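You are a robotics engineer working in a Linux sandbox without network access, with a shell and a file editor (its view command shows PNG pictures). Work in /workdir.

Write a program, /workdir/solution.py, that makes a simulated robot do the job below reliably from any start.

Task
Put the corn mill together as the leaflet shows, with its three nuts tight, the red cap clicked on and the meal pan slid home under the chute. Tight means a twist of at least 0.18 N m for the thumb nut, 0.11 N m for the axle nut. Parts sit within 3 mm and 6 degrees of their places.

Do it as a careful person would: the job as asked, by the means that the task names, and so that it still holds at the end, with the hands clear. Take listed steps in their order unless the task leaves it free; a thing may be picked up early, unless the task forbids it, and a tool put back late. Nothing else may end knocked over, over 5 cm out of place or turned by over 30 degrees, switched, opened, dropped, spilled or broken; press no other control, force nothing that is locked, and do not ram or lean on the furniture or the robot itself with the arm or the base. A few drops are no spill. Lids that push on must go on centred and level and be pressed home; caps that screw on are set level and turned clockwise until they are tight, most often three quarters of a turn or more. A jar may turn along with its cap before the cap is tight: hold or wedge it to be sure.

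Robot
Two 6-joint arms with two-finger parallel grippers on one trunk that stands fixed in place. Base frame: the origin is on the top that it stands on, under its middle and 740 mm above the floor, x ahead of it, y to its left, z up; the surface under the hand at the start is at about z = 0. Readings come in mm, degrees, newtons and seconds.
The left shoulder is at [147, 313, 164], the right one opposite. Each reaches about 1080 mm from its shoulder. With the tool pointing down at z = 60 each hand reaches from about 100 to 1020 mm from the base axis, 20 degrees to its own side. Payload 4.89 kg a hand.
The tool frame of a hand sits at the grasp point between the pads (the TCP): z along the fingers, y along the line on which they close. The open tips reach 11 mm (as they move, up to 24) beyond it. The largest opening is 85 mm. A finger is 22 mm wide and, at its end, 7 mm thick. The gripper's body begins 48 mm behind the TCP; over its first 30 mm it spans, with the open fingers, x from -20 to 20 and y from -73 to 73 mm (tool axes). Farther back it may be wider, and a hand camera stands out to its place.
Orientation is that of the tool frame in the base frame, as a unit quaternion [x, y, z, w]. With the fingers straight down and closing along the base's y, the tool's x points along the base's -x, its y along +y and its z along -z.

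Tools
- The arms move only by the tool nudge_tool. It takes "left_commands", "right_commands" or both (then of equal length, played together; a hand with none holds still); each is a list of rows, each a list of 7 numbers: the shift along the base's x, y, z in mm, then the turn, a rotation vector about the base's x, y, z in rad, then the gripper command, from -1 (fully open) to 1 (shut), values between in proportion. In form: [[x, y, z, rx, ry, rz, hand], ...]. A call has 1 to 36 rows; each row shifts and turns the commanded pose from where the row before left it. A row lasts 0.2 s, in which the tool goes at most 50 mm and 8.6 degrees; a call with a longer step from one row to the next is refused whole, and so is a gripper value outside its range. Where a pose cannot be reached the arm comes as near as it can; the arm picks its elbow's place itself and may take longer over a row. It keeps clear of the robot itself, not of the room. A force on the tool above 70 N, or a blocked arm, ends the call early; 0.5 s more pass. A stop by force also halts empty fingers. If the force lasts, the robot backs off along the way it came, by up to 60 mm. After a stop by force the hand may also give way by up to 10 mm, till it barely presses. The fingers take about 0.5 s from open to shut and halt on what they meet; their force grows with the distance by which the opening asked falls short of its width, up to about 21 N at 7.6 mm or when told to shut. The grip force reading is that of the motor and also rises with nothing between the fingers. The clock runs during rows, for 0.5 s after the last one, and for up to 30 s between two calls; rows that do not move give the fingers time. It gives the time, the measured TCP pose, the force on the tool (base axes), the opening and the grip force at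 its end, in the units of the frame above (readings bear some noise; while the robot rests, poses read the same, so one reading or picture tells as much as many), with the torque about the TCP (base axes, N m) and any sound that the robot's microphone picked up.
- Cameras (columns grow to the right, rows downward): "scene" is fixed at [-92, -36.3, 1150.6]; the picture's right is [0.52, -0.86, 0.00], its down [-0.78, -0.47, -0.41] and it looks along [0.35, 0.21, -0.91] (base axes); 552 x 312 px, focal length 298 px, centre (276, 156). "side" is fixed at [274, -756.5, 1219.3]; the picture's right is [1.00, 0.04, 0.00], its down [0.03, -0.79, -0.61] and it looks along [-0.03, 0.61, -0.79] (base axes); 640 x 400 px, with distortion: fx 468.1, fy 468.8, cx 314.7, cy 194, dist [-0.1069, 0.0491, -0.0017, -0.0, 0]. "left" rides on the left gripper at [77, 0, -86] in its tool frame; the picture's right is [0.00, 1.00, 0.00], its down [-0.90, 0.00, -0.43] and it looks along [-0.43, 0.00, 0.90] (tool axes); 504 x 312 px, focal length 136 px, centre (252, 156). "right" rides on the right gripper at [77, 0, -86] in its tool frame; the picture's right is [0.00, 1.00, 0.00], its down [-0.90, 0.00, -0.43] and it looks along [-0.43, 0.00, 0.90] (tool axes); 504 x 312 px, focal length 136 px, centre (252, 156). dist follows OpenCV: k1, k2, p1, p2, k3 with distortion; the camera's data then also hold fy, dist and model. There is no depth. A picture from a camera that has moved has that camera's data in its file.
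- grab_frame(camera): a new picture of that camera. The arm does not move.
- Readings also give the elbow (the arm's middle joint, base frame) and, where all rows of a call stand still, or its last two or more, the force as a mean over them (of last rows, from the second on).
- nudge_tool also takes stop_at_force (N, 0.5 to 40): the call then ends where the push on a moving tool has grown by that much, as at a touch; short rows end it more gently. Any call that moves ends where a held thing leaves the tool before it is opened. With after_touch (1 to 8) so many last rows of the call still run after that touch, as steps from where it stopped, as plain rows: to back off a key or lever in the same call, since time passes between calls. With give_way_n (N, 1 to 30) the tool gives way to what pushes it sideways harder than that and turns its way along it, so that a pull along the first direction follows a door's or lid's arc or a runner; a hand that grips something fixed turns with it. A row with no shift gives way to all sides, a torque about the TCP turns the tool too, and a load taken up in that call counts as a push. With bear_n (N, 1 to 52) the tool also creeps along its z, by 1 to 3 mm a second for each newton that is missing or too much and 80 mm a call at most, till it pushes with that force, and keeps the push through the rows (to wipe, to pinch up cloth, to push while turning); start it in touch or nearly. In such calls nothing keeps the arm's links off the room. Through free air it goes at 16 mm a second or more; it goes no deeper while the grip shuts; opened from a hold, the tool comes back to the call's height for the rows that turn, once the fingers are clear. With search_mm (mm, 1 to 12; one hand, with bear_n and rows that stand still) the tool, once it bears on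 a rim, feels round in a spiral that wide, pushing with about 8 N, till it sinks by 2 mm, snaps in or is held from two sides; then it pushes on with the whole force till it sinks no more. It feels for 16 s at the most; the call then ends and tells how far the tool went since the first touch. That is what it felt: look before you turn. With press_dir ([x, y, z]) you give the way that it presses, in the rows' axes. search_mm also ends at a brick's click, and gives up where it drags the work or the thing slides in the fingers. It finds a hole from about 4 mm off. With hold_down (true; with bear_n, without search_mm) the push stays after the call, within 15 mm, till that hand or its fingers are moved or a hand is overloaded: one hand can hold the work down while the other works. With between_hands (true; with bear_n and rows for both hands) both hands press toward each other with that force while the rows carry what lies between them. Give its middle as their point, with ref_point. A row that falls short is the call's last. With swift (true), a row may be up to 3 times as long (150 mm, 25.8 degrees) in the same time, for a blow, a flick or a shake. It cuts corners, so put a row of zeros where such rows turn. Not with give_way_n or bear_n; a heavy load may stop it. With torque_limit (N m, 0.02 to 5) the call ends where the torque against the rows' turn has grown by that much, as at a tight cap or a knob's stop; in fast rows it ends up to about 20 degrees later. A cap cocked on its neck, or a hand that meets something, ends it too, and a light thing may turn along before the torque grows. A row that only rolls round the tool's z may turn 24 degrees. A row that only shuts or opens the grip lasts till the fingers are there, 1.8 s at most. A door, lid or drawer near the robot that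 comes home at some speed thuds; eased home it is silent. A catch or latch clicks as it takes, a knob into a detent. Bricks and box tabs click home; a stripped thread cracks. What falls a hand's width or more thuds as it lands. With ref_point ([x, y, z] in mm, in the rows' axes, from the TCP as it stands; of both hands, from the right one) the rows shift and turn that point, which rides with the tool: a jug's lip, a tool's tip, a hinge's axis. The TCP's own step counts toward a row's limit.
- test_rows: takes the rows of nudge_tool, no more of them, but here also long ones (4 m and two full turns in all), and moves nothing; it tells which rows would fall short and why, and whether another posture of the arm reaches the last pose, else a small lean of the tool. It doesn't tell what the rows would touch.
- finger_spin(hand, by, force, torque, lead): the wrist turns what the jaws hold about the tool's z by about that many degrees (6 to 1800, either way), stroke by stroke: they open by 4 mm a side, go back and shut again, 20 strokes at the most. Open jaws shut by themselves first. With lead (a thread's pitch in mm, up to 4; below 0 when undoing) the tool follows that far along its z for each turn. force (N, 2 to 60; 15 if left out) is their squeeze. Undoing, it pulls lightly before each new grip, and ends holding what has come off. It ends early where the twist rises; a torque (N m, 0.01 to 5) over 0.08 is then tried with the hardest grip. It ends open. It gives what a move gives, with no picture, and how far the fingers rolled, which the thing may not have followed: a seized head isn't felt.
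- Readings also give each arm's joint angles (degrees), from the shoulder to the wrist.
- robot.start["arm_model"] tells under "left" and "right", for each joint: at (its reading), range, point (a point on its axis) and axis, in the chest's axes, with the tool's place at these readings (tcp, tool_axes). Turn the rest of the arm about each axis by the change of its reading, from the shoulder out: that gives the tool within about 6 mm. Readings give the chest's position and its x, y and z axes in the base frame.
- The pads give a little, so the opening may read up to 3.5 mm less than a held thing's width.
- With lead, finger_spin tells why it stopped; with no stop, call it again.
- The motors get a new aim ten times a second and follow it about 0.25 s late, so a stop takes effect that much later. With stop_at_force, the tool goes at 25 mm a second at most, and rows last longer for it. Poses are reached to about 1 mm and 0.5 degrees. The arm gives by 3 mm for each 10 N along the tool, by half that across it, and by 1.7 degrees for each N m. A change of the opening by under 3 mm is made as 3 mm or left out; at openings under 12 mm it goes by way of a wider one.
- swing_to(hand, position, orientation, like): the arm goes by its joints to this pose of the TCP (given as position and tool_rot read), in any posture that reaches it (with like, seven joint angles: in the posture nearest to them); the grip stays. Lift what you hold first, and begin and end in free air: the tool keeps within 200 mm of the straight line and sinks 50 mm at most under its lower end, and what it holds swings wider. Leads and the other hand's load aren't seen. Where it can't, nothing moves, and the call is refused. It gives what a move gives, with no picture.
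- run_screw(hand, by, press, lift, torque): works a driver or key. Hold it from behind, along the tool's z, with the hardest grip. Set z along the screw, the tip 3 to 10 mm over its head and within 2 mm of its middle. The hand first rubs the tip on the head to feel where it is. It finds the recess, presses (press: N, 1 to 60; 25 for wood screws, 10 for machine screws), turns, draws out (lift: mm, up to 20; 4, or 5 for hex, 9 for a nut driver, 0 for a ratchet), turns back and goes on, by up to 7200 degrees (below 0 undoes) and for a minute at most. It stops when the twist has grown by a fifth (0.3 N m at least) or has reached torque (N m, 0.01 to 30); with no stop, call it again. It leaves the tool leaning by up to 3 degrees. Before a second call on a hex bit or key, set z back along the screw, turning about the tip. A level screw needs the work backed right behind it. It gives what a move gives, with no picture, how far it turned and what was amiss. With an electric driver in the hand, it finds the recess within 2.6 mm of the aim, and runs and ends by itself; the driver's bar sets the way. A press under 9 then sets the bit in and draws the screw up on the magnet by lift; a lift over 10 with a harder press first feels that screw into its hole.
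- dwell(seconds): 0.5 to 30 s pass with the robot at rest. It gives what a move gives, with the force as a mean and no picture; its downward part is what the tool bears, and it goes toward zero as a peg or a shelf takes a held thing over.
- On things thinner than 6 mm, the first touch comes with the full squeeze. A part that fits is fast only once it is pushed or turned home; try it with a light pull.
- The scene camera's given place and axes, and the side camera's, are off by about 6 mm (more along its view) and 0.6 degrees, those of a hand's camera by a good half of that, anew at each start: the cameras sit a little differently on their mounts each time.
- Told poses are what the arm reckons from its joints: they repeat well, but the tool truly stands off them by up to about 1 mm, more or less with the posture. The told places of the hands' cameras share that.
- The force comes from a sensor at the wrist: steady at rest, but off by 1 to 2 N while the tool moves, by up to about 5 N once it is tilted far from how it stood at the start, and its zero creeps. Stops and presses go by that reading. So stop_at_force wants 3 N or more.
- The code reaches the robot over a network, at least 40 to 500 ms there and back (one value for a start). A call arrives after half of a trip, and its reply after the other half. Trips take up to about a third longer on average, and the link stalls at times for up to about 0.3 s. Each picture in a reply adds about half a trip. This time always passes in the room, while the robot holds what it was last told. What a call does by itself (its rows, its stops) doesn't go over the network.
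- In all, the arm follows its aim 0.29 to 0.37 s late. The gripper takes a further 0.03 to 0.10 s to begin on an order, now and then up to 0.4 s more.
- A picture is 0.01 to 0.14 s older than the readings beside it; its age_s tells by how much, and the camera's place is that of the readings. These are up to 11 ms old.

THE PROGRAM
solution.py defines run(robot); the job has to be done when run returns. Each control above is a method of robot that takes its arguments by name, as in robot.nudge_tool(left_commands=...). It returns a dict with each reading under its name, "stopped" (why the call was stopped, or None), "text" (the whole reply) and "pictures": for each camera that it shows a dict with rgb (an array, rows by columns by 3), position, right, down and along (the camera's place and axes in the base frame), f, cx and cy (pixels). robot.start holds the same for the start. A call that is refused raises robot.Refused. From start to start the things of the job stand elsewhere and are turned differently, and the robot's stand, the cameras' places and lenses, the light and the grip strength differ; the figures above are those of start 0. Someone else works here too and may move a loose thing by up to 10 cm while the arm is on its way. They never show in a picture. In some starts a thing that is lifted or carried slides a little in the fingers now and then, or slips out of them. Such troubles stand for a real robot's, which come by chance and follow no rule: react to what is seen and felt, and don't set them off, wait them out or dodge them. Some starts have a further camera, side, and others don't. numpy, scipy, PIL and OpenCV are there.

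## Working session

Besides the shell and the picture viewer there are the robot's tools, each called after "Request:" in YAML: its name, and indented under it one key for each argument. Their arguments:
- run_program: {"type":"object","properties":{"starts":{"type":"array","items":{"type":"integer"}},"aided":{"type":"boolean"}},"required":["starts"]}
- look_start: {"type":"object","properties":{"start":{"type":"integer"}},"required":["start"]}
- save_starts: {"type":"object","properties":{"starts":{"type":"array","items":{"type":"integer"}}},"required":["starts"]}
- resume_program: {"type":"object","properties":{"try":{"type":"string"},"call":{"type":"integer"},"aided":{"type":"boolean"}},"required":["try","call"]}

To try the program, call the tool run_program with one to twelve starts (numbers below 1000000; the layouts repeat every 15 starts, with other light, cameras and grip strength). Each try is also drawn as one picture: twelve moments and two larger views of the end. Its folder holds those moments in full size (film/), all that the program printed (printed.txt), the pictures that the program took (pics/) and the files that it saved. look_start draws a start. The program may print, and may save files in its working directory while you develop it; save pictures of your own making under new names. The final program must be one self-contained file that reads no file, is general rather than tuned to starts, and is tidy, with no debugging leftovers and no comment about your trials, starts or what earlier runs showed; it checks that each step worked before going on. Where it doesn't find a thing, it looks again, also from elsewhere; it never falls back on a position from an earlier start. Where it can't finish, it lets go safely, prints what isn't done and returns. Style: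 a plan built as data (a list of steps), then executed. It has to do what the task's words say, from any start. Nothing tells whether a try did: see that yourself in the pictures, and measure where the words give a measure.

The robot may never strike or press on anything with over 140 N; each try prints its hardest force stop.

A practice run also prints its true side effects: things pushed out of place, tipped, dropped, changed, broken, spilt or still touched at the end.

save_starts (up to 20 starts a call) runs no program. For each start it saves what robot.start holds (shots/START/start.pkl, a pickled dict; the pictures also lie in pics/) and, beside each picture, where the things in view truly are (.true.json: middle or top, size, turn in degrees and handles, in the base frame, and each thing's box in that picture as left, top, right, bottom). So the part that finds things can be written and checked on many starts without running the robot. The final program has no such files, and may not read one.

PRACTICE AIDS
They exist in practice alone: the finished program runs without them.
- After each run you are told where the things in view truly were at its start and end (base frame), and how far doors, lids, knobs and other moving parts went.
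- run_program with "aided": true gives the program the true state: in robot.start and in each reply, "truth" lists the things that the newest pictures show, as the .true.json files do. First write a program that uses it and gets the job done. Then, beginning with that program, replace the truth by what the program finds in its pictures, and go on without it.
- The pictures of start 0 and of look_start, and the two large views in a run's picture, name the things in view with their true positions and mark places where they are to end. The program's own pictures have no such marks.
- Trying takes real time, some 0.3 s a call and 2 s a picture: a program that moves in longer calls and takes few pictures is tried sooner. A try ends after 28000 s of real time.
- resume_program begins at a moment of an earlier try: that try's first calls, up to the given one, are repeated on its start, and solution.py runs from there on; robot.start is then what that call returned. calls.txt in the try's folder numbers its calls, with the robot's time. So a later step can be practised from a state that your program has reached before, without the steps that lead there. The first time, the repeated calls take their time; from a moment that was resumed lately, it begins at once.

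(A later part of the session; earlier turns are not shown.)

```bash
cd /workdir && cat src/10_geometry.py src/20_parts.py src/30_arm.py src/32_grasp.py
```

```text
"""Puts the corn mill together in the order of its leaflet.

The hand cameras are calibrated on the mill's fixed body. Every part is then looked for,
measured from close by, gripped, measured again in the fingers and fitted by feel, and each
step is checked before the next begins. Lengths are in mm, angles in degrees, poses are
4 x 4 matrices in the robot's base frame.
"""
import itertools
from dataclasses import dataclass, field, replace

import cv2
import numpy as np
from scipy.spatial.transform import Rotation


class Setback(Exception):
    """A step went wrong in a way that another attempt may put right."""


class Stuck(Exception):
    """The job cannot go on."""


# ---------------------------------------------------------------- geometry

UP = np.array([0.0, 0.0, 1.0])


def pose(at=(0, 0, 0), yaw=0.0, pitch=0.0):
    """The frame at a point, turned about z and then about its own y."""
    (cy, cp), (sy, sp) = np.cos(np.radians([yaw, pitch])), np.sin(np.radians([yaw, pitch]))
    return np.array([[cy * cp, -sy, cy * sp, at[0]], [sy * cp, cy, sy * sp, at[1]],
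                     [-sp, 0, cp, at[2]], [0, 0, 0, 1.0]])


def small_pose(six):
    """The frame given by a shift and a rotation vector in degrees."""
    frame = pose(six[:3])
    frame[:3, :3] = cv2.Rodrigues(np.radians(np.array(six[3:6], float)))[0]
    return frame


def inverse(frame):
    return np.linalg.inv(frame)


def carry(frame, points):
    return np.asarray(points, float) @ frame[:3, :3].T + frame[:3, 3]


def shifted(frame, by):
    return pose(by) @ frame


def raised(frame, by):
    return shifted(frame, (0, 0, by))


def yaw_of(frame):
    return np.degrees(np.arctan2(-frame[0, 1], frame[1, 1]))


def lean_of(frame):
    """The angle between the frame's z and straight up."""
    return np.degrees(np.arccos(np.clip(frame[2, 2], -1, 1)))


def wrap(angle, period=360.0):
    return (angle + period / 2) % period - period / 2


def length(vectors):
    return np.sqrt((np.asarray(vectors) ** 2).sum(-1))


def unit(vectors):
    return vectors / np.maximum(length(vectors), 1e-9)[..., None]


def gap(a, b):
    """The level distance between two frames."""
    return float(length(a[:2, 3] - b[:2, 3]))


def turn_between(a, b):
    """The rotation vector (rad, base axes) that takes frame a to frame b."""
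    return Rotation.from_matrix(b[:3, :3] @ a[:3, :3].T).as_rotvec()


def line(a, b, step, turn=8.0):
    """Evenly spaced poses after a, up to and including b."""
    shift, spin = b[:3, 3] - a[:3, 3], turn_between(a, b)
    count = int(np.ceil(max(length(shift) / step, np.degrees(length(spin)) / turn, 1)))
    share = np.arange(1, count + 1)[:, None] / count
    frames = np.tile(np.eye(4), (count, 1, 1))
    frames[:, :3, :3] = Rotation.from_rotvec(share * spin).as_matrix() @ a[:3, :3]
    frames[:, :3, 3] = a[:3, 3] + share * shift
    return frames


def drum(radius, z0, z1, at=(0, 0), top=None, wall=np.inf):
    """An upright cylinder, cone or tube, in the form that depth_off takes."""
    return (*at, 0, 0, radius, radius if top is None else top, z0, z1, wall)


def block(x0, x1, y0, y1, z0, z1):
    """An upright box, in the form that depth_off takes."""
    return ((x0 + x1) / 2, (y0 + y1) / 2, abs(x1 - x0) / 2, abs(y1 - y0) / 2, 0, 0, z0, z1, np.inf)


def depth_off(solids, points):
    """The signed distance of points from the nearest of the solids."""
    x, y, half_x, half_y, r0, r1, z0, z1, wall = np.array(solids, float).T
    px, py, pz = (points[..., k, None] for k in range(3))
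    dx, dy = abs(px - x) - half_x, abs(py - y) - half_y
    radius = r0 + (r1 - r0) * np.clip((pz - z0) / (z1 - z0), 0, 1)
    side = np.hypot(np.maximum(dx, 0), np.maximum(dy, 0)) + np.minimum(np.maximum(dx, dy), 0) - radius
    side, end = np.maximum(side, -side - wall), np.maximum(z0 - pz, pz - z1)
    return (np.hypot(np.maximum(side, 0), np.maximum(end, 0)) + np.minimum(np.maximum(side, end), 0)).min(-1)


def off_segment(points, a, b):
    along = b - a
    share = np.clip(((points - a) * along).sum(-1) / (along * along).sum(-1), 0, 1)
    return length(points - a - share[..., None] * along)


# ---------------------------------------------------------------- how things look

# Weights on red, green and blue (with the wood at 1, 1, 1) under which a colour stands out by about 1.
TINTS = np.array([[-2.2, 3.05, -0.85], [1.85, -2.6, 0.75], [0, 1.8, -1.8], [0, -2.4, 2.4],
                  [-0.65, -0.65, -0.65], [0.65, 0.65, 0.65]], np.float32)
GREEN, RED, YELLOW, PALE, DARK, LIGHT = range(6)
FAR_SIDE, ALL_ROUND, NEAR_SIDE = -1, 0, 1


def edge_rows(points, normals, z, tint, shows):
    """Level edge points as rows (x, y, z, normal x, normal y, tint, side on which the edge shows)."""
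    ones = np.ones((len(points), 1))
    return np.hstack([points, z * ones, normals * ones, tint * ones, shows * ones])


def circle(radius, z, tint, shows=FAR_SIDE, at=(0, 0), arc=(0, 360)):
    """A round edge; a negative radius makes it the rim of a hole."""
    count = int(np.clip(abs(radius) * np.radians(arc[1] - arc[0]) / 2.5, 16, 60))
    angles = np.radians(np.linspace(*arc, 2 * count + 1)[1::2])
    normals = np.stack([np.cos(angles), np.sin(angles)], -1)
    return edge_rows(at + abs(radius) * normals, np.sign(radius) * normals, z, tint, shows)


def sides(corners, z, tint, shows=FAR_SIDE, trim=2.0):
    """The straight edges between corners, with the face on their left."""
    rows = []
    for a, b in zip(np.array(corners, float), np.array(corners[1:], float)):
        along, count = unit(b - a), int(np.clip(length(b - a) / 3, 7, 40))
        rows.append(edge_rows(np.linspace(a + trim * along, b - trim * along, count), (along[1], -along[0]), z, tint, shows))
    return np.vstack(rows)


def oblong(x0, x1, y0, y1):
    return [(x0, y0), (x1, y0), (x1, y1), (x0, y1), (x0, y0)]


def round_hole(radius, z, at=(0, 0)):
    return circle(-radius, z, LIGHT, ALL_ROUND, at)


def square_hole(z, half=8.0):
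    return sides(oblong(-half, half, -half, half)[::-1], z, LIGHT, ALL_ROUND)


def ears(start, z, tint):
    return np.vstack([sides(way * np.array([(start, -14), (102, -14), (102, 14), (start, 14)]), z, tint) for way in (1, -1)])


# ---------------------------------------------------------------- the mill and its parts

@dataclass
class Hold:
    """How a part is gripped: its width there, the height of the finger tips, and the choices of (x, yaw) on it."""
    width: float
    low: float
    spots: tuple = tuple((0, yaw) for yaw in range(0, 360, 15))


@dataclass(eq=False)
class Kind:
    """A sort of thing. Its origin lies at its foot; it looks the same every period degrees, 0 if it is round."""
    name: str
    period: float
    hold: Hold
    solids: list
    edges: list
    count: int = 1

    def __post_init__(self):
        self.edges = np.vstack(self.edges)
        x, y, half_x, half_y, r0, r1, _, z1, _ = np.array(self.solids, float).T
        self.height = z1.max()
        self.radius = (np.hypot(abs(x) + half_x, abs(y) + half_y) + np.maximum(r0, r1)).max()
        self.extent = np.hypot(self.radius, self.height)
        grid = np.mgrid[-108:109:12, -48:49:12, 4:self.height:8].reshape(3, -1).T
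        inside = grid[depth_off([(*solid[:-1], np.inf) for solid in self.solids], grid) < 1]
        self.balls = np.c_[inside, np.full(len(inside), 7.0)]


@dataclass(eq=False)
class Thing:
    """Something seen: how well it matched, and how far it may lie from where it was seen."""
    kind: Kind
    pose: np.ndarray
    match: float = 1.0
    doubt: float = 1.0


STUD_SPAN = 88.0
MILL = Kind("mill", 360, None,
            [block(-112, 55, -75, 75, 0, 10), drum(30, 10, 50), drum(46.5, 50, 63), drum(46.5, 63, 81, wall=7),
             block(-69, -40, -14, 14, 50, 69), drum(4, 63, 186), *(block(-14, 14, way * 42, way * 102, 64, 80) for way in (1, -1)),
             *(drum(3, 80, 116, (0, way * STUD_SPAN)) for way in (1, -1))],
            [sides(oblong(-111.5, 54.5, -74.5, 74.5), 10, GREEN, trim=4),
             *(sides(way * np.array([(13.5, 50), (13.5, 101.3), (-13.5, 101.3), (-13.5, 50)]), 80, GREEN) for way in (1, -1)),
             circle(46.5, 81, GREEN, arc=(-65, 65)), circle(-39.7, 81, LIGHT, ALL_ROUND)])
LEAFLET = Kind("leaflet", 360, None,
               [block(15 * step, 193 - 6 * step, -211, 211, 29.5 * step, 29.5 * (step + 1)) for step in range(9)],
               [sides([(14, 210), (0, 210), (0, -210), (14, -210)], 0, PALE, ALL_ROUND)])
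PAN = Kind("meal pan", 180, Hold(56, 14, ((-18, 0), (18, 180), (-12, 0), (12, 180), (0, 0), (0, 180))), [block(-33, 33, -28, 28, 0, 32)],
           [sides(oblong(-33, 33, -28, 28), 32, PALE, ALL_ROUND, trim=9)])
THRUST_RING = Kind("thrust ring", 0, Hold(28, 1.5), [drum(14, 0, 8)],
                   [circle(13.9, 7.5, YELLOW), round_hole(4.3, 8.3), circle(13.4, 0.7, YELLOW, NEAR_SIDE)])
SLEEVE = Kind("square drive sleeve", 90, Hold(16, 75, ((0, 0), (0, 90), (0, 180), (0, 270))),
              [drum(15, 0, 3), block(-8, 8, -8, 8, 0, 100)],
              [sides(oblong(-8, 8, -8, 8), 100, PALE, ALL_ROUND), round_hole(4.3, 100), circle(15.1, 3, PALE)])
CONE = Kind("cone burr", 90, Hold(52, 1.5), [drum(26, 0, 24, top=17)],
            [circle(25.5, 1.5, DARK, ALL_ROUND), square_hole(24)])
WORM = Kind("feed worm", 90, Hold(35, 22), [drum(17.5, 0, 38)], [circle(18.1, 36.8, PALE), square_hole(38)])
BURR_RING = Kind("burr ring", 180, Hold(28, 1.5, ((-62, 0), (62, 180))),
                 [drum(47, 0, 12), block(-102, 102, -14, 14, 0, 12)],
                 [circle(47, 12, PALE, arc=(22, 158)), circle(47, 12, PALE, arc=(202, 338)), ears(48, 12, PALE),
                  circle(-23, 12, PALE, ALL_ROUND), *(round_hole(3.7, 12, (way * STUD_SPAN, 0)) for way in (1, -1))])
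HOPPER = Kind("corn hopper", 180, Hold(28, 0.8, ((-78, 0), (78, 180))),
              [drum(30, 0, 25, top=39), drum(39, 25, 55, top=50, wall=4), block(-102, 102, -14, 14, 0, 5)],
              [circle(49.7, 55, RED), ears(55, 5, RED),
               *(sides([(way * 102, -way * 14), (way * 102, way * 14)], 0.5, RED, NEAR_SIDE) for way in (1, -1))])
SPACER = Kind("stud spacer", 0, Hold(20, 1.5), [drum(10, 0, 8)],
              [circle(10, 7.5, DARK), round_hole(3.6, 8), circle(9.8, 0.7, DARK, NEAR_SIDE)], count=2)
THUMB_NUT = Kind("thumb nut", 0, Hold(28, 5), [drum(14, 0, 15)],
                 [circle(13.6, 14.3, YELLOW), round_hole(2.9, 15.2), circle(12.9, 6, YELLOW, NEAR_SIDE)], count=2)
COLLAR = Kind("spacing collar", 90, Hold(32, 5), [drum(16, 0, 16)], [circle(16, 16, PALE), square_hole(16)])
PIN_SPAN = 100.0
CRANK = Kind("mill crank", 360, Hold(34, 6, ((0, 0), (0, 180))),
             [drum(17, 0, 20), drum(19, 0, 21, (-60, 0)), block(-60, 100, -8, 8, 0, 9), drum(12.5, 0, 9, (PIN_SPAN, 0)),
              drum(4.5, 9, 58.5, (PIN_SPAN, 0))],
             [circle(16.7, 20, GREEN, arc=(35, 145)), circle(16.7, 20, GREEN, arc=(215, 325)), square_hole(20),
              circle(18.5, 20.5, GREEN, at=(-60, 0), arc=(35, 325)), circle(12.5, 9, GREEN, at=(PIN_SPAN, 0), arc=(-130, 130)),
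              sides([(22, -8), (88, -8)], 9, GREEN), sides([(88, 8), (22, 8)], 9, GREEN)])
AXLE_NUT = Kind("axle nut", 0, Hold(34, 5), [drum(17, 0, 20)], [circle(16.1, 19.4, DARK), circle(16.4, 1, DARK, NEAR_SIDE)])
GRIP = Kind("crank grip", 0, Hold(27, 20), [drum(13.5, 0, 40)], [round_hole(4.1, 40)])
CAP = Kind("grip cap", 0, Hold(18, 3), [drum(9, 0, 11), drum(7, 11, 14)], [circle(9, 11, RED), circle(8.5, 0.5, RED, NEAR_SIDE)])
PARTS = [HOPPER, BURR_RING, CRANK, PAN, CONE, WORM, COLLAR, SLEEVE, AXLE_NUT, THUMB_NUT, THRUST_RING, SPACER, CAP, GRIP]
LOOKALIKE = {THRUST_RING: THUMB_NUT, THUMB_NUT: THRUST_RING, WORM: COLLAR, COLLAR: WORM}


# ---------------------------------------------------------------- the robot's shape

SIDES = {"left": 1, "right": -1}
OTHER = {"left": "right", "right": "left"}
JOINT_LOW = np.array([-165, -90, 8, -60, 12, -170])
JOINT_HIGH = np.array([165, 105, 160, 268, 165, 170])
UPPER_ARM, FOREARM, ARM_OFFSET, WRIST_LINK, TOOL_LENGTH = 425, 392, 134, 100, 242
FULL_OPENING, PAD_HALF_WIDTH = 85.0, 11.0
CAMERA_AT = np.array([77.0, 0, -86])
STAND = [drum(55, 0, 45), block(-115, 55, -22, 22, 45, 105)]
BASES = [drum(68, 0, 70, (60, y), top=80) for y in (420, -420)]
POLE = np.array([-15.0, 0, 100]), np.array([-220.0, 0, 800])
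LINK_MARGIN, HAND_MARGIN, STAND_MARGIN, SHOULDER_PADDING = 25.0, 20.0, 10.0, 8.0


def tip_reach(opening):
    """How far the finger tips lie beyond the TCP."""
    return np.sqrt(57.5 ** 2 - (opening / 2 - 5.5) ** 2) - 33


def hand_balls(opening):
    """The gripper as balls (x, y, z, radius) in the tool frame; the pads come first."""
    tip, half = tip_reach(opening), opening / 2
    signs = list(itertools.product((1, -1), repeat=2))
    balls = [(5 * i, j * (half + 6.3), tip - z, 6.3) for i, j in signs for z in (6.3, 15, 24, 33)]
    links = (((half + 21, tip - 48), (55 + 0.06 * opening, -62 - 0.22 * opening), 10, 9.5),
             ((half + 8, tip - 44), (14, -78), 11, 8))
    for start, end, x, radius in links:
        balls += [(i * x, j * y, z, radius) for i, j in signs for y, z in np.linspace(start, end, 4)]
    balls += [(0, y, z, 19) for y, z in ((-10, -65), (10, -65), (-22, -82), (22, -82), (-45, -82), (45, -82))]
    balls += [(24 * np.cos(a), 24 * np.sin(a), -105, 15) for a in np.arange(8) * np.pi / 4]
    balls += [(-40, j * 8, -96 + i * 8, 14) for i, j in signs]
    balls += [(82 + i * 9, j * 9, -95 - i * 4, 15) for i, j in signs]
    return np.array(balls + [(52, 0, -110, 10), (0, 0, -135, 39)], float)


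PAD_BALLS = 16


def skeleton(side, joints):
    """The points and axes of an arm for rows of joint angles, and its tool poses."""
    j1, j2, j3, j4, j5, j6 = np.radians(np.atleast_2d(joints)).T[..., None]
    sign, zero = SIDES[side], np.zeros_like(j1)
    ahead = np.hstack([np.cos(j1), -sign * np.sin(j1), zero])
    inward = np.hstack([-np.sin(j1), -sign * np.cos(j1), zero])

    def leaning(angle):
        return np.sin(angle) * ahead + np.cos(angle) * UP

    base = np.array([60.0, 420 * sign, 164]) + zero
    elbow = base + 7 * inward + UPPER_ARM * leaning(j2)
    wrist1 = elbow + FOREARM * leaning(j2 + j3)
    wrist2 = wrist1 + (ARM_OFFSET - 7) * inward
    link = leaning(j2 + j3 - j4 + np.pi / 2)
    wrist3 = wrist2 + WRIST_LINK * link
    z = np.cos(j5) * inward + np.sin(j5) * leaning(j2 + j3 - j4 + np.pi)
    x = -np.cos(j6) * link + sign * np.sin(j6) * np.cross(z, link)
    tool = np.tile(np.eye(4), (len(z), 1, 1))
    tool[:, :3] = np.stack([x, np.cross(z, x), z, wrist3 + TOOL_LENGTH * z], -1)
    return dict(base=base, inward=inward, upper=leaning(j2), elbow=elbow, wrist1=wrist1,
                wrist2=wrist2, wrist3=wrist3, link=link, z=z, tool=tool)


def joints_for(side, tools):
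    """The elbow-up joint angles for tool poses; NaN where there are none in range."""
    tools = np.asarray(tools).reshape(-1, 4, 4)
    sign, x, z = SIDES[side], tools[:, :3, 0], tools[:, :3, 2]
    wrist = tools[:, :3, 3] - TOOL_LENGTH * z - [60, 420 * sign, 164]
    with np.errstate(invalid="ignore"):
        heading = np.arctan2(wrist[:, 1], wrist[:, 0]) + sign * np.arcsin(ARM_OFFSET / length(wrist[:, :2]))
        ahead = np.stack([np.cos(heading), np.sin(heading), 0 * heading], -1)
        inward = sign * np.cross(ahead, UP)
        link = unit(sign * np.cross(inward, z))
        wrist = wrist - WRIST_LINK * link
        out, up = (wrist * ahead).sum(1), wrist[:, 2]
        j3 = np.arccos((out ** 2 + up ** 2 - UPPER_ARM ** 2 - FOREARM ** 2) / (2 * UPPER_ARM * FOREARM))
        j2 = np.arctan2(out, up) - np.arctan2(FOREARM * np.sin(j3), UPPER_ARM + FOREARM * np.cos(j3))
        j4 = j2 + j3 + np.pi / 2 - np.arctan2((link * ahead).sum(1), link[:, 2])
        j5 = np.arccos((z * inward).sum(1))
        j6 = np.arctan2(sign * (np.cross(z, link) * x).sum(1), -(link * x).sum(1))
        joints = np.degrees(np.stack([-sign * heading, j2, j3, j4, j5, j6], -1))
        joints[~((joints > JOINT_LOW) & (joints < JOINT_HIGH)).all(1)] = np.nan
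    return joints


def limbs(bones):
    """An arm's links as capsules (start, end, radius): those at its shoulder, then the outer ones."""
    base, inward, elbow = bones["base"], bones["inward"], bones["elbow"]
    shoulder, w1, w2, w3 = base + 138 * inward, bones["wrist1"], bones["wrist2"], bones["wrist3"]
    inner = [(base - 164 * UP, base, 60), (base + 15 * inward, shoulder, 69), (shoulder, shoulder + 60 * bones["upper"], 66),
             (shoulder, shoulder + UPPER_ARM * bones["upper"], 53)]
    outer = [(elbow + 25 * inward, elbow + 146 * inward, 66), (elbow, w1, 40), (w1 - 15 * inward, w2, 40),
             (w2 - 20 * bones["link"], w3, 40), (w3 - 20 * bones["z"], w3 + 97 * bones["z"], 40)]
    return inner, outer


def balls_along(capsules):
    """Capsules as rows of balls, one row for each posture."""
    rows = []
    for a, b, radius in capsules:
        count = int(length(b - a).max() / (0.8 * radius)) + 2
        centres = np.linspace(a, b, count, axis=1)
        rows.append(np.concatenate([centres, np.full_like(centres[..., :1], radius)], -1))
    return np.concatenate(rows, 1)


def balls_at(tools, balls):
    """Balls given in the tool frame, for each tool pose."""
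    centres = np.einsum("nij,kj->nki", tools[:, :3, :3], balls[:, :3]) + tools[:, None, :3, 3]
    return np.concatenate([centres, np.broadcast_to(balls[:, 3:], centres[..., :1].shape)], -1)


def whole_arm(side, joints):
    """One posture of an arm with its hand, as capsules."""
    bones = skeleton(side, joints)
    hand = [((0, -40, -60), (0, 40, -60), 40), ((0, -45, -10), (0, 45, -10), 30), ((-30, 0, -100), (80, 0, -95), 28)]
    hand = [(carry(bones["tool"][0], a), carry(bones["tool"][0], b), radius) for a, b, radius in hand]
    inner, outer = limbs(bones)
    return [(a[0], b[0], radius) for a, b, radius in inner + outer] + hand


# ---------------------------------------------------------------- keeping clear

ROOM = np.array([[-420, -860], [790, 860]])
JOINT_COST = np.array([1, 1, 1, 0.5, 0.5, 0.3])
TRAVEL_HEIGHT = 150.0


@dataclass
class Space:
    """What one arm has to keep clear of: the table, the things on it and the robot itself."""
    side: str
    things: list
    other_joints: np.ndarray

    def clearance(self, joints, opening, load=None):
        """The room to spare for each posture, negative where it collides; load is balls in the tool frame."""
        spare = np.full(len(joints), -np.inf)
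        valid = np.isfinite(joints).all(1)
        if not valid.any():
            return spare
        bones = skeleton(self.side, joints[valid])
        inner, outer = limbs(bones)
        gripper = hand_balls(opening)
        own = gripper if load is None else np.vstack([gripper, load])
        hand = balls_at(bones["tool"], own)
        front = np.concatenate([hand, balls_along(outer[2:])], 1)
        shoulder = balls_along(inner[1:])
        balls = np.concatenate([front, balls_along(outer[:2]), shoulder], 1)
        centres, radii = balls[..., :3], balls[..., 3]
        order = np.arange(balls.shape[1])
        is_hand, is_shoulder = order < len(own), order >= balls.shape[1] - shoulder.shape[1]
        kept = radii + np.select([order < len(gripper), is_hand], [HAND_MARGIN, 0], LINK_MARGIN)
        body = [off_segment(group[..., :3], a[:, None], b[:, None]) - kept[:, :group.shape[1]] - radius
                for group, capsules in ((front, inner), (hand, outer[:2])) for a, b, radius in capsules]
        body += [off_segment(centres, a, b) - kept - radius
                 for a, b, radius in whole_arm(OTHER[self.side], self.other_joints) + [(*POLE, 25)]]
        body += [depth_off(STAND, centres) - radii - STAND_MARGIN, depth_off(BASES, front[..., :3]) - kept[:, :front.shape[1]]]
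        least = np.min([room.min(1) for room in body], 0)
        least = np.where(least < 0, least, 2 * least + 4)
        walls = np.minimum(centres[..., :2] - ROOM[0], ROOM[1] - centres[..., :2]).min(-1) - radii
        least = np.minimum(least, np.minimum(walls.min(1), (centres[..., 2] - radii)[:, PAD_BALLS:].min(1) - 4))
        kept = radii + np.select([is_hand, is_shoulder], [0, -SHOULDER_PADDING], 8)
        for thing in self.things:
            local = carry(inverse(thing.pose), centres)
            near = length(local) < thing.kind.extent + radii + 60
            room = np.full(radii.shape, 50.0)
            room[near] = depth_off(thing.kind.solids, local[near]) - kept[near] - thing.doubt
            least = np.minimum(least, np.where(is_shoulder & (room > 0), 50, room).min(1))
        spare[valid] = least
        return spare

    def room_at(self, tools, opening, load=None):
        return self.clearance(joints_for(self.side, tools), opening, load)

    def sweep(self, start, goal):
        """Joint angles from start to goal, in steps that a row can make."""
        tools = skeleton(self.side, np.linspace(start, goal, 25))["tool"]
        shift = length(np.diff(tools[:, :3, 3], axis=0)).max() / 42
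        turn = max(np.degrees(length(turn_between(a, b))) for a, b in zip(tools, tools[1:])) / 7.5
        return np.linspace(start, goal, int(24 * max(shift, turn)) + 2)

    def route(self, start, goal, opening, load=None, berth=20.0):
        """Tool poses of a free path between two postures, by way of others if need be; None if there is none."""
        if length(goal - start) < 1:
            return []
        ends = self.clearance(np.array([start, goal]), opening, load)
        if ends[1] < -3:
            return None
        floor = min(skeleton(self.side, [start, goal])["tool"][:, 2, 3].min(), TRAVEL_HEIGHT) - 5
        known = {}

        def leg(i, j):
            if (i, j) not in known:
                steps = self.sweep(stops[i], stops[j])
                fine = np.linspace(stops[i], stops[j], 2 * len(steps) - 1)
                tools = skeleton(self.side, fine)["tool"]
                away = length(tools[:, None, :3, 3] - end_points)
                wanted = np.minimum(ends - 2 + berth / 130 * away, berth).min(1)
                free = tools[:, 2, 3].min() > floor and (self.clearance(fine, opening, load) > wanted).all()
                known[i, j] = steps[1:] if free else None
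            return known[i, j]

        end_tools = skeleton(self.side, [start, goal])["tool"]
        end_points = end_tools[:, :3, 3]
        stops = [start, goal]
        for end, tool in zip((start, goal), end_tools):
            for rise in (40, 100, 180):
                stops += [joints_for(self.side, raised(tool, rise))[0], joints_for(self.side, tool @ pose((0, 0, -rise)))[0]]
            for (out, z), share in itertools.product(((280, 380), (400, 200), (400, 330), (560, 330)), (0, 0.5)):
                stop = posture(self.side, 0, out, z)
                stop[[0, 5]] = (end + share * (start + goal - 2 * end))[[0, 5]]
                stops.append(stop)
        usable = 2 + np.flatnonzero(self.clearance(np.array(stops[2:]), opening, load) > 5)
        chains = [(0, *via, 1) for count in range(3) for via in itertools.permutations(usable, count)]
        chains.sort(key=lambda chain: sum(length((stops[i] - stops[j]) * JOINT_COST) + 5 for i, j in zip(chain, chain[1:])))
        for chain in chains:
            pairs = list(zip(chain, chain[1:]))
            if all(leg(*pair) is not None for pair in pairs[:1] + pairs[:0:-1]):
                return skeleton(self.side, np.vstack([leg(*pair) for pair in pairs]))["tool"]
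        return self.route(start, goal, opening, load, 5.0) if berth > 5 else None


def posture(side, heading, out, z):
    """The joint angles with the tool down, that far out along a heading (positive outward) and that high."""
    sign = SIDES[side]
    joints = joints_for(side, pose((60 + out, (420 - ARM_OFFSET) * sign, z), 0, 180))[0]
    joints[0] = -heading
    return joints


def robot_balls(side, joints, other_joints, opening):
    """What of the robot may stand in one hand camera's picture, as balls: its body and arms, then that hand's fingers."""
    balls = [[(0, 0, 20, 52), (20, 0, 75, 42), (-40, 0, 75, 42), (-90, 0, 75, 42)]]
    balls.append(balls_along([(POLE[0][None], POLE[1][None], 25)])[0])
    balls.append(balls_along([(a[None], b[None], radius) for a, b, radius in whole_arm(OTHER[side], other_joints)])[0])
    bones, fingers = skeleton(side, joints), hand_balls(opening)
    inner, outer = limbs(bones)
    return np.vstack([*balls, balls_along(inner + outer[:2])[0]]), balls_at(bones["tool"], fingers[fingers[:, 2] > -90])[0]


# ---------------------------------------------------------------- choosing a grasp

FINGER_ROOM = 7.0
TILTS = (0, -10, 10, -17, 17, -24, 24, -32, 32, -40, 40)
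PARKS = ((45, 400), (10, 400), (90, 280), (160, 280))


def parked(side, heading=45, out=400):
    return posture(side, heading, out, 380)


def grasps(kind, tilt=0.0):
    """Tool poses in a part's frame; a hand that leans by tilt, about the line on which it closes, grips near the middle."""
    hold, side, slope = kind.hold, 1 if tilt >= 0 else -1, np.radians(abs(tilt))
    tool = pose(pitch=180 + tilt)
    lowest = carry(tool, (-side * PAD_HALF_WIDTH, 0, tip_reach(hold.width)))
    overhang = min((PAD_HALF_WIDTH + (4 if tilt and kind.height <= 20 else 0)) * np.cos(slope), min(kind.height / 3, 5) / max(np.tan(slope), 1e-6))
    tool = shifted(tool, (side * overhang, 0, hold.low) - lowest)
    farthest = min(abs(x) for x, _ in hold.spots) if tilt else np.inf
    return np.array([pose((x, 0, 0), yaw) @ tool for x, yaw in hold.spots if abs(x) <= farthest])


def open_width(kind):
    return kind.hold.width + 2 * FINGER_ROOM


def alike(kind, frame):
    """The poses in which a part looks as it does in this one."""
    return np.array([frame @ pose(yaw=yaw) for yaw in np.arange(0, 360, kind.period or 15)])


def room_along(space, tools, shifts, opening):
    """The least room over the shifts, for an array of tool poses."""
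    single, where = np.unique(tools.reshape(-1, 16).round(3) + 0.0, axis=0, return_inverse=True)
    single, room = single.reshape(-1, 4, 4), np.full(len(single), np.inf)
    for by in shifts:
        free = room > 0
        room[free] = np.minimum(room[free], space.room_at(shifted(single[free], by), opening))
    return room[where.ravel()].reshape(tools.shape[:-2])


def rises(top):
    return [(0, 0, z) for z in np.linspace(0, top, int(top / 35) + 2)]


def hover(space, tool, opening):
    """The highest free pose straight over a tool pose, up to the height that clears every loose part."""
    poses = np.array([raised(tool, rise) for rise in np.linspace(0, max(TRAVEL_HEIGHT - tool[2, 3], 70), 8)])
    return poses[np.flatnonzero(space.room_at(poses, opening) > 0).max(initial=0)]


@dataclass
class Carry:
    """A way to move a part: by which arm, with the other in which posture, by which grasp and to where."""
    thing: Thing
    side: str
    park: np.ndarray
    grasp: np.ndarray
    goal: np.ndarray
    worth: float

    def likeness(self, other):
        """From 0 for another part or arm to 1 for much the same grasp."""
        if self.thing.kind is not other.thing.kind or self.side != other.side:
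            return 0.0
        same_lean = abs(lean_of(self.grasp) - lean_of(other.grasp)) < 1
        return 1.0 if same_lean and np.degrees(length(turn_between(self.grasp, other.grasp))) < 40 else 0.3


def carries(thing, things, joints, goals, shifts, tilt=0.0, all_round=False):
    """The ways to take a part to one of the goals, which it nears by the shifts.

    With all_round, the hand needs room at every goal that its wrist can turn to.
    """
    kind, choices, found = thing.kind, grasps(thing.kind, tilt), []
    for side, (heading, out) in itertools.product(SIDES, PARKS):
        park = parked(OTHER[side], heading, out)
        space = Space(side, [other for other in things if other is not thing], park)
        at_part = room_along(space, thing.pose @ choices, rises(70), open_width(kind))
        usable, at_part = choices[at_part > 0], at_part[at_part > 0]
        if not len(usable):
            continue
        at_goal = room_along(space, goals[:, None] @ usable, shifts, open_width(kind))
        if all_round:
            at_goal = np.minimum(at_goal, np.where(np.isfinite(at_goal), at_goal, np.inf).min(0))
        start = joints_for(side, thing.pose @ usable)
        end = joints_for(side, goals[:, None] @ usable).reshape(*at_goal.shape, 6)
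        effort = (length((start - joints[side]) * JOINT_COST) + length((end - start) * JOINT_COST)
                  + length((park - joints[OTHER[side]]) * JOINT_COST) + 10 * np.maximum(start[:, 1] - 35, 0))
        worth = np.minimum(at_part, 10) + np.minimum(at_goal, 10) / 2 - effort / 100
        worth = np.where(at_goal > 0, worth, -np.inf)
        found += [Carry(thing, side, park, grasp, goals[column.argmax()], column.max())
                  for grasp, column in zip(usable, worth.T) if column.max() > -np.inf]
    return found
```

```bash
cd /workdir && cat src/35_vision.py src/40_robot.py
```

```text
# ---------------------------------------------------------------- pictures

def free_run(eye, rays, balls):
    """How far each ray runs before it meets one of the balls."""
    centres = balls[:, :3] - eye
    along = rays @ centres.T
    inside = along ** 2 - (centres ** 2).sum(1) + balls[:, 3] ** 2
    return np.where((inside > 0) & (along > 0), along - np.sqrt(abs(inside)), np.inf).min(-1)


class View:
    """A hand camera's picture with its colours balanced on the wood."""

    def __init__(self, picture, camera, body, fingers):
        self.camera, self.told = camera, pose(picture["position"])
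        self.told[:3, :3] = Rotation.from_matrix(np.array([picture[axis] for axis in ("right", "down", "along")]).T).as_matrix()
        self.lens = np.array([[picture["f"], 0, picture["cx"] - 0.5], [0, picture["f"], picture["cy"] - 0.5], [0, 0, 1]])
        rgb = np.asarray(picture["rgb"], np.float32)
        red, green, blue = np.moveaxis(rgb, -1, 0)
        wood = (red > 1.03 * green) & (red < 1.4 * green) & (green > 1.12 * blue) & (green < 2 * blue) & (green > 60)
        level = np.median(rgb[wood], 0) if wood.sum() > 500 else np.array([185, 155, 110])
        self.image = cv2.GaussianBlur((rgb / level).astype(np.float32), (0, 0), 0.5)
        height, width = red.shape
        columns, rows = np.meshgrid(np.arange(1.5, width, 4), np.arange(1.5, height, 4))
        rays = unit(np.stack([columns, rows, 1 + 0 * rows], -1) @ inverse(self.lens).T @ self.frame[:3, :3].T)
        free = np.where(np.isfinite(free_run(self.eye, rays, fingers)), 0, free_run(self.eye, rays, body))
        self.steepness = cv2.resize(np.maximum(-rays[..., 2], 0).astype(np.float32), (width, height))
        self.free = cv2.resize(free, (width, height), interpolation=cv2.INTER_NEAREST)
        self.free[[0, 1, -2, -1]] = self.free[:, [0, 1, -2, -1]] = 0

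    @property
    def frame(self):
        return self.told @ self.camera.correction

    @property
    def eye(self):
        return self.frame[:3, 3]

    def project(self, points):
        rays = carry(inverse(self.frame), points) @ self.lens.T
        return rays[..., :2] / np.maximum(rays[..., 2:], 1.0)

    def shows(self, points):
        pixels = np.clip(self.project(points) + 0.5, 0, np.array(self.free.shape[::-1]) - 1).astype(int)
        return self.free[pixels[..., 1], pixels[..., 0]] > length(points - self.eye)

    def colours(self, pixels):
        return cv2.remap(self.image, pixels.astype(np.float32), None, cv2.INTER_CUBIC, borderMode=cv2.BORDER_REPLICATE)


@dataclass
class Camera:
    """How a hand camera really sits, relative to where it is told to be."""
    correction: np.ndarray = field(default_factory=pose)


def hidden(points, eye, things):
    """Which points lie behind one of the things."""
    behind = np.zeros(len(points), bool)
    for thing in things:
        if off_segment(thing.pose[:3, 3], points.mean(0), eye) < thing.kind.extent + np.ptp(points, axis=0).max():
            steps = points[:, None] + unit(eye - points)[:, None] * np.geomspace(4, 200, 28)[:, None]
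            behind |= (depth_off(thing.kind.solids, carry(inverse(thing.pose), steps)) < -0.7).any(1)
    return behind


# ---------------------------------------------------------------- fitting a shape to its edges

EDGE_TRUST = 200.0
CAMERA_FREEDOM = (3, 3, 5, 0.35, 0.35, 0.35)


class EdgeSight:
    """The edge points of a thing that one view shows, and where it shows them."""

    def __init__(self, view, thing, others=()):
        edges, points = thing.kind.edges, carry(thing.pose, thing.kind.edges[:, :3])
        facing = (unit(view.eye - points) * (edges[:, 3:5] @ thing.pose[:3, :2].T)).sum(1)
        showing = view.shows(points) & ((edges[:, 6] == ALL_ROUND) | (edges[:, 6] * (facing - 0.05) > 0))
        if showing.any():
            showing[showing] = ~hidden(points[showing], view.eye, [thing, *others])
        self.view, self.edges, self.share = view, edges[showing], showing.mean()

    def measure(self, frame, reach):
        """The points, how far (px) the picture's edge lies outside each, its contrast, and px per mm of a point's shift."""
        view, points = self.view, carry(frame, self.edges[:, :3])
        normals = self.edges[:, 3:5] @ frame[:3, :2].T
        pixels = view.project(points)
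        slopes = (view.project(points[:, None] + 0.01 * np.eye(3)) - pixels[:, None]) / 0.01
        along = unit(np.einsum("nk,nkj->nj", np.cross(frame[:3, 2], normals), slopes))
        across = along[:, ::-1] * [1, -1]
        across *= np.sign(np.einsum("nk,nkj,nj->n", normals, slopes, across))[:, None]
        offsets = np.arange(-reach - 1, reach + 1.01, 0.25)
        profile = np.einsum("nsc,nc->ns", view.colours(pixels[:, None] + offsets[:, None] * across[:, None]),
                            TINTS[self.edges[:, 5].astype(int)])
        drop, offsets = profile[:, :-6] - profile[:, 6:], offsets[3:-3]
        peaked = (drop[:, 1:-1] >= drop[:, :-2]) & (drop[:, 1:-1] > drop[:, 2:])
        best = 1 + np.argmax(peaked * drop[:, 1:-1] * np.exp(-0.5 * (offsets[1:-1] / reach) ** 2), 1)
        before, peak, after = (drop[np.arange(len(best)), best + k] for k in (-1, 0, 1))
        offset = offsets[best] + np.clip(0.125 * (after - before) / np.maximum(2 * peak - before - after, 1e-6), -0.25, 0.25)
        contrast = np.clip((peak - 0.06) / 0.3, 0, 1) * peaked[np.arange(len(best)), best - 1]
        return points, offset, contrast, np.einsum("nkj,nj->nk", slopes, across)


def sensitivity(frame, points, gains):
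    """Pixels per mm and per degree, for shifts and turns of points about a frame's own axes."""
    gains = gains @ frame[:3, :3]
    return np.hstack([gains, np.radians(np.cross(carry(inverse(frame), points), gains))])


def fit(thing, views, freedom, others=(), reach=3.0, pivot=None, camera=None):
    """The thing moved onto its edges in the views, with how well it then matches.

    freedom gives the likely shifts and turns along the axes of the pivot frame (its own by default).
    With a camera, that camera's correction is fitted along with it.
    """
    pivot = thing.pose if pivot is None else pivot
    spread = np.array([*freedom, *(CAMERA_FREEDOM if camera else ())], float) + 1e-3
    change, placed = np.zeros(len(spread)), thing
    if camera:
        change[6:] = [*camera.correction[:3, 3], *np.degrees(turn_between(pose(), camera.correction))]
    for turn, width in enumerate((reach, reach, (reach + 1.25) / 2, 1.5, 1.25, 1.25)):
        if turn in (0, 3):
            sights = [sight for sight in (EdgeSight(view, placed, others) for view in views) if len(sight.edges)]
            if not sights:
                return replace(thing, match=0.0)
        normal, pull, agreement = np.diag(spread ** -2), -change / spread ** 2, []
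        for sight in sights:
            points, offset, contrast, gains = sight.measure(placed.pose, round(width * 4) / 4)
            rows = sensitivity(pivot, points, gains)
            if camera:
                rows = np.hstack([rows, -sensitivity(sight.view.frame, points, gains)])
            weight = contrast / (1 + (offset / (0.35 * width)) ** 2) ** 2 * EDGE_TRUST / max(len(points), 30)
            normal, pull = normal + rows.T @ (rows * weight[:, None]), pull + rows.T @ (weight * offset)
            agreement.append(contrast * np.exp(-(offset / 0.7) ** 2))
        change += np.linalg.solve(normal, pull)
        placed = replace(thing, pose=pivot @ small_pose(change) @ inverse(pivot) @ thing.pose)
        if camera:
            camera.correction = small_pose(change[6:])
    agreement = np.concatenate(agreement)
    one_view = np.where(thing.kind.edges[:, 6] == ALL_ROUND, 1, 0.5).sum()
    return replace(placed, match=agreement.sum() / max(len(agreement), one_view))


def standing(kind, shift=8.0, turn=8.0, rise=0.0):
    """The freedom of a thing that stands level."""
    return shift, shift, rise, 0, 0, turn if kind.period else 0


# ---------------------------------------------------------------- finding things on the table

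TABLE = np.array([[-60.0, -720], [700, 720]])
FOUND = 0.3
FEET = [drum(76, 0, 100, (60, 420)), drum(76, 0, 100, (60, -420)), *STAND]


class Map:
    """The views laid over one another on level planes, on a grid of the table."""

    def __init__(self, views, cell, blockers=(), area=TABLE):
        self.views, self.cell, self.layers, self.corner = views, cell, {}, area[0]
        self.size = tuple(np.ceil((area[1] - area[0]) / cell).astype(int))
        self.weights = []
        for view in views:
            clear = np.isinf(view.free).astype(np.uint8)
            for corners in (corners for thing in blockers for corners in outlines(thing)):
                cv2.fillConvexPoly(clear, cv2.convexHull(np.clip(view.project(corners), -3e3, 3e3).astype(np.int32)), 0)
            self.weights.append(clear * view.steepness ** 8 * np.float32(300 / max(view.eye[2], 200)) ** 2)
        columns, rows = np.meshgrid(*map(np.arange, self.size))
        ground = np.dstack([self.corner[0] + cell * columns, self.corner[1] + cell * rows, 5 + 0 * rows])
        self.free = depth_off(FEET, ground) > 12
        for thing in blockers:
            self.free &= depth_off(thing.kind.solids[:1], carry(inverse(thing.pose), ground)) > 6

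    def layer(self, z, tint):
        """How much of the tint the views agree on at that height, and where it is seen at all."""
        if (z, tint) not in self.layers:
            total = np.zeros((*self.size[::-1], 2), np.float32)
            grid = np.array([[self.cell, 0, self.corner[0]], [0, self.cell, self.corner[1]], [0, 0, z], [0, 0, 1]])
            for view, weight in zip(self.views, self.weights):
                to_pixels = view.lens @ inverse(view.frame)[:3] @ grid
                amount = np.clip(view.image @ TINTS[tint] - min(TINTS[tint].sum(), 0), 0, 2 if tint >= DARK else 1)
                total += cv2.warpPerspective(np.dstack([amount * weight, weight]).astype(np.float32), to_pixels, self.size,
                                             flags=cv2.INTER_LINEAR | cv2.WARP_INVERSE_MAP)
            seen = total[..., 1] > 0.01
            self.layers[z, tint] = np.where(seen, total[..., 0] / (total[..., 1] + 1e-9), 0), seen
        return self.layers[z, tint]

    def candidates(self, kind, count):
        """The poses at which the kind's edges fit best."""
        edges = kind.edges[kind.edges[:, 6] != NEAR_SIDE]
        span = length(edges[:, :2]).max()
        inset, half = np.clip(span / 25, 2.6, 6), int(span / self.cell) + 5
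        best, best_yaw = np.full(self.size[::-1], -1.0), np.zeros(self.size[::-1])
        for yaw in np.arange(0, kind.period or 1, min(np.degrees(1.6 * inset / span), 15)):
            turned, scores = pose(yaw=yaw)[:2, :2].T, []
            for z, tint in np.unique(edges[:, [2, 5]], axis=0):
                group = edges[(edges[:, 2] == z) & (edges[:, 5] == tint)]
                amount, seen = self.layer(z, int(tint))
                score = 0
                for way, unseen in ((1, 0), (-1, 1)):
                    kernel = np.zeros((2 * half + 1,) * 2, np.float32)
                    cells = np.round((group[:, :2] - way * inset * group[:, 3:5]) @ turned / self.cell).astype(int) + half
                    np.add.at(kernel, (cells[:, 1], cells[:, 0]), way / len(group))
                    score = score + cv2.filter2D(amount + np.float32(unseen * 0.3) * ~seen, -1, kernel, borderType=cv2.BORDER_REPLICATE)
                scores.append(np.clip(score, 0, 1) ** (len(group) / len(edges)) if span < 60 else score * len(group) / len(edges))
            score = np.prod(scores, 0) if span < 60 else np.sum(scores, 0)
            best_yaw[score > best] = yaw
            best = np.maximum(best, score)
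        best[~self.free] = -1
        found = []
        for _ in range(count):
            row, column = np.unravel_index(best.argmax(), best.shape)
            at = self.corner + self.cell * np.array([column, row])
            found.append(Thing(kind, pose((*at, 0), best_yaw[row, column]), best[row, column]))
            cv2.circle(best, (int(column), int(row)), int(max(span, 20) / self.cell), -1, -1)
        return found


def outlines(thing):
    """For each of a thing's solids, points whose hull encloses it."""
    ring = np.stack([np.cos(np.arange(12) * np.pi / 6), np.sin(np.arange(12) * np.pi / 6)], -1)
    for x, y, half_x, half_y, r0, r1, z0, z1, _ in thing.kind.solids:
        rims = [np.c_[(x, y) + np.sign(ring.round(3)) * (half_x, half_y) + (r + 2) * ring, np.full(12, z)] for r, z in ((r0, z0), (r1, z1))]
        yield carry(thing.pose, np.vstack(rims))


def best_views(thing, views, count, others=()):
    """The views that show a thing largest and most from above."""
    middle, points = carry(thing.pose, (0, 0, thing.kind.height)), carry(thing.pose, thing.kind.edges[::5, :3])
    worth = [(view.shows(points) & ~hidden(points, view.eye, others)).mean() * unit(view.eye - middle)[2] ** 2
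             / length(view.eye - middle) for view in views]
    return [views[k] for k in np.argsort(worth)[::-1][:count] if worth[k] > 0.3 * max(worth)]


def crowd(a, b):
    """Whether two things would have to share room."""
    if gap(a.pose, b.pose) > a.kind.radius + b.kind.radius:
        return False
    small, large = sorted((a, b), key=lambda thing: thing.kind.radius)
    ground = small.kind.balls[small.kind.balls[:, 2] < 5, :3] * [1, 1, 0.6]
    return depth_off(large.kind.solids, carry(inverse(large.pose) @ small.pose, ground)).min() < 1


def spot_parts(views, wanted, known, area=TABLE):
    """The best matches for a list of kinds, in the room that the known things leave."""
    table, guesses = Map(views, 2.0, known, area), []
    for kind in dict.fromkeys(wanted):
        for guess in table.candidates(kind, kind.count + (2 if kind.radius > 40 else 6)):
            if guess.match > 0.05:
                guesses.append(fit(guess, best_views(guess, views, 4, known), standing(kind), known, reach=2))
    found, wanted = [], list(wanted)
    for guess in sorted(guesses, key=lambda guess: -guess.match - 0.1 * (guess.kind.radius > 40)):
        if guess.match > FOUND and guess.kind in wanted and not any(crowd(guess, thing) for thing in [*found, *known]):
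            found.append(replace(guess, doubt=1.0))
            wanted.remove(guess.kind)
    return found


# ---------------------------------------------------------------- driving an arm

ROWS_A_CALL = 36
FALLEN_SHORT = 8.0


class Arm:
    """One arm with its hand: what it reads and its basic moves."""

    def __init__(self, robot, side, readings):
        self.robot, self.side, self.readings = robot, side, readings
        self.opening, self.aim, self.load, self.heard_click = self.width, self.pose, None, False

    @property
    def pose(self):
        frame = pose(self.readings[f"{self.side}_position"])
        frame[:3, :3] = Rotation.from_quat(self.readings[f"{self.side}_tool_rot"]).as_matrix()
        return frame

    @property
    def joints(self):
        return np.array(self.readings[f"{self.side}_joint angles"], float)[[0, 1, 3, 4, 5, 6]]

    @property
    def width(self):
        return self.readings[f"{self.side}_gripper_width"]

    @property
    def force(self):
        return np.array(self.readings[f"{self.side}_contact_force"], float)

    @property
    def twist(self):
        return self.readings[f"{self.side}_torque"][2]

    @property
    def roll_room(self):
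        """How far the wrist can still turn clockwise and anticlockwise."""
        roll = SIDES[self.side] * self.joints[5]
        return JOINT_HIGH[5] + roll, JOINT_HIGH[5] - roll

    def call(self, control, **arguments):
        try:
            reply = getattr(self.robot, control)(**arguments)
        except self.robot.Refused as refusal:
            raise Setback(f"{control} was refused: {refusal}") from refusal
        self.readings.update(reply)
        self.heard_click |= any(sound in str(reply.get("heard")) for sound in ("snap", "click"))
        return reply

    def commands(self, start, poses):
        hand = float(np.clip(1 - 2 * self.opening / FULL_OPENING, -1, 1))
        rows = [[*(b[:3, 3] - a[:3, 3]), *turn_between(a, b), hand] for a, b in zip([start, *poses], poses)]
        return np.array(rows).tolist()

    def can_follow(self, poses):
        """Whether the robot itself finds all the poses in reach, from one to the next."""
        poses = list(poses)[::-1][::len(poses) // ROWS_A_CALL + 1][::-1]
        return "fall short" not in self.call("test_rows", **{f"{self.side}_commands": self.commands(self.aim, poses)})["text"]

    def follow(self, poses, **options):
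        """Runs through the poses, a row each, and returns why it stopped early, if it did."""
        rows, stopped = self.commands(self.aim, poses), None
        while rows and not stopped:
            stopped = self.call("nudge_tool", **{f"{self.side}_commands": rows[:ROWS_A_CALL]}, **options)["stopped"]
            rows = rows[ROWS_A_CALL:]
        if not stopped and "bear_n" not in options and length(self.pose[:3, 3] - poses[-1][:3, 3]) > FALLEN_SHORT:
            stopped = "it fell short"
        self.aim = self.pose if stopped or "bear_n" in options else poses[-1]
        return stopped

    def move(self, goal, step=40.0, **options):
        return self.follow(line(self.aim, goal, step), **options)

    def stay(self, rows=1, **options):
        return self.follow([self.aim] * rows, **options)

    def open_to(self, opening):
        self.opening = opening
        return self.stay()

    def align(self, goal, within=0.3):
        """Comes down on a pose from the same side each time, which takes up the play in the joints."""
        outward = unit((goal[:3, 3] - [60, 420 * SIDES[self.side], 0]) * [1, 1, 0])
        above = shifted(goal, 2 * np.cross(UP, outward) + 3 * UP)
        for _ in range(3):
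            stopped = self.follow([*line(self.aim, above, 25), above, goal])
            self.aim = self.pose
            if stopped or gap(self.pose, goal) < within:
                break
        return stopped
```

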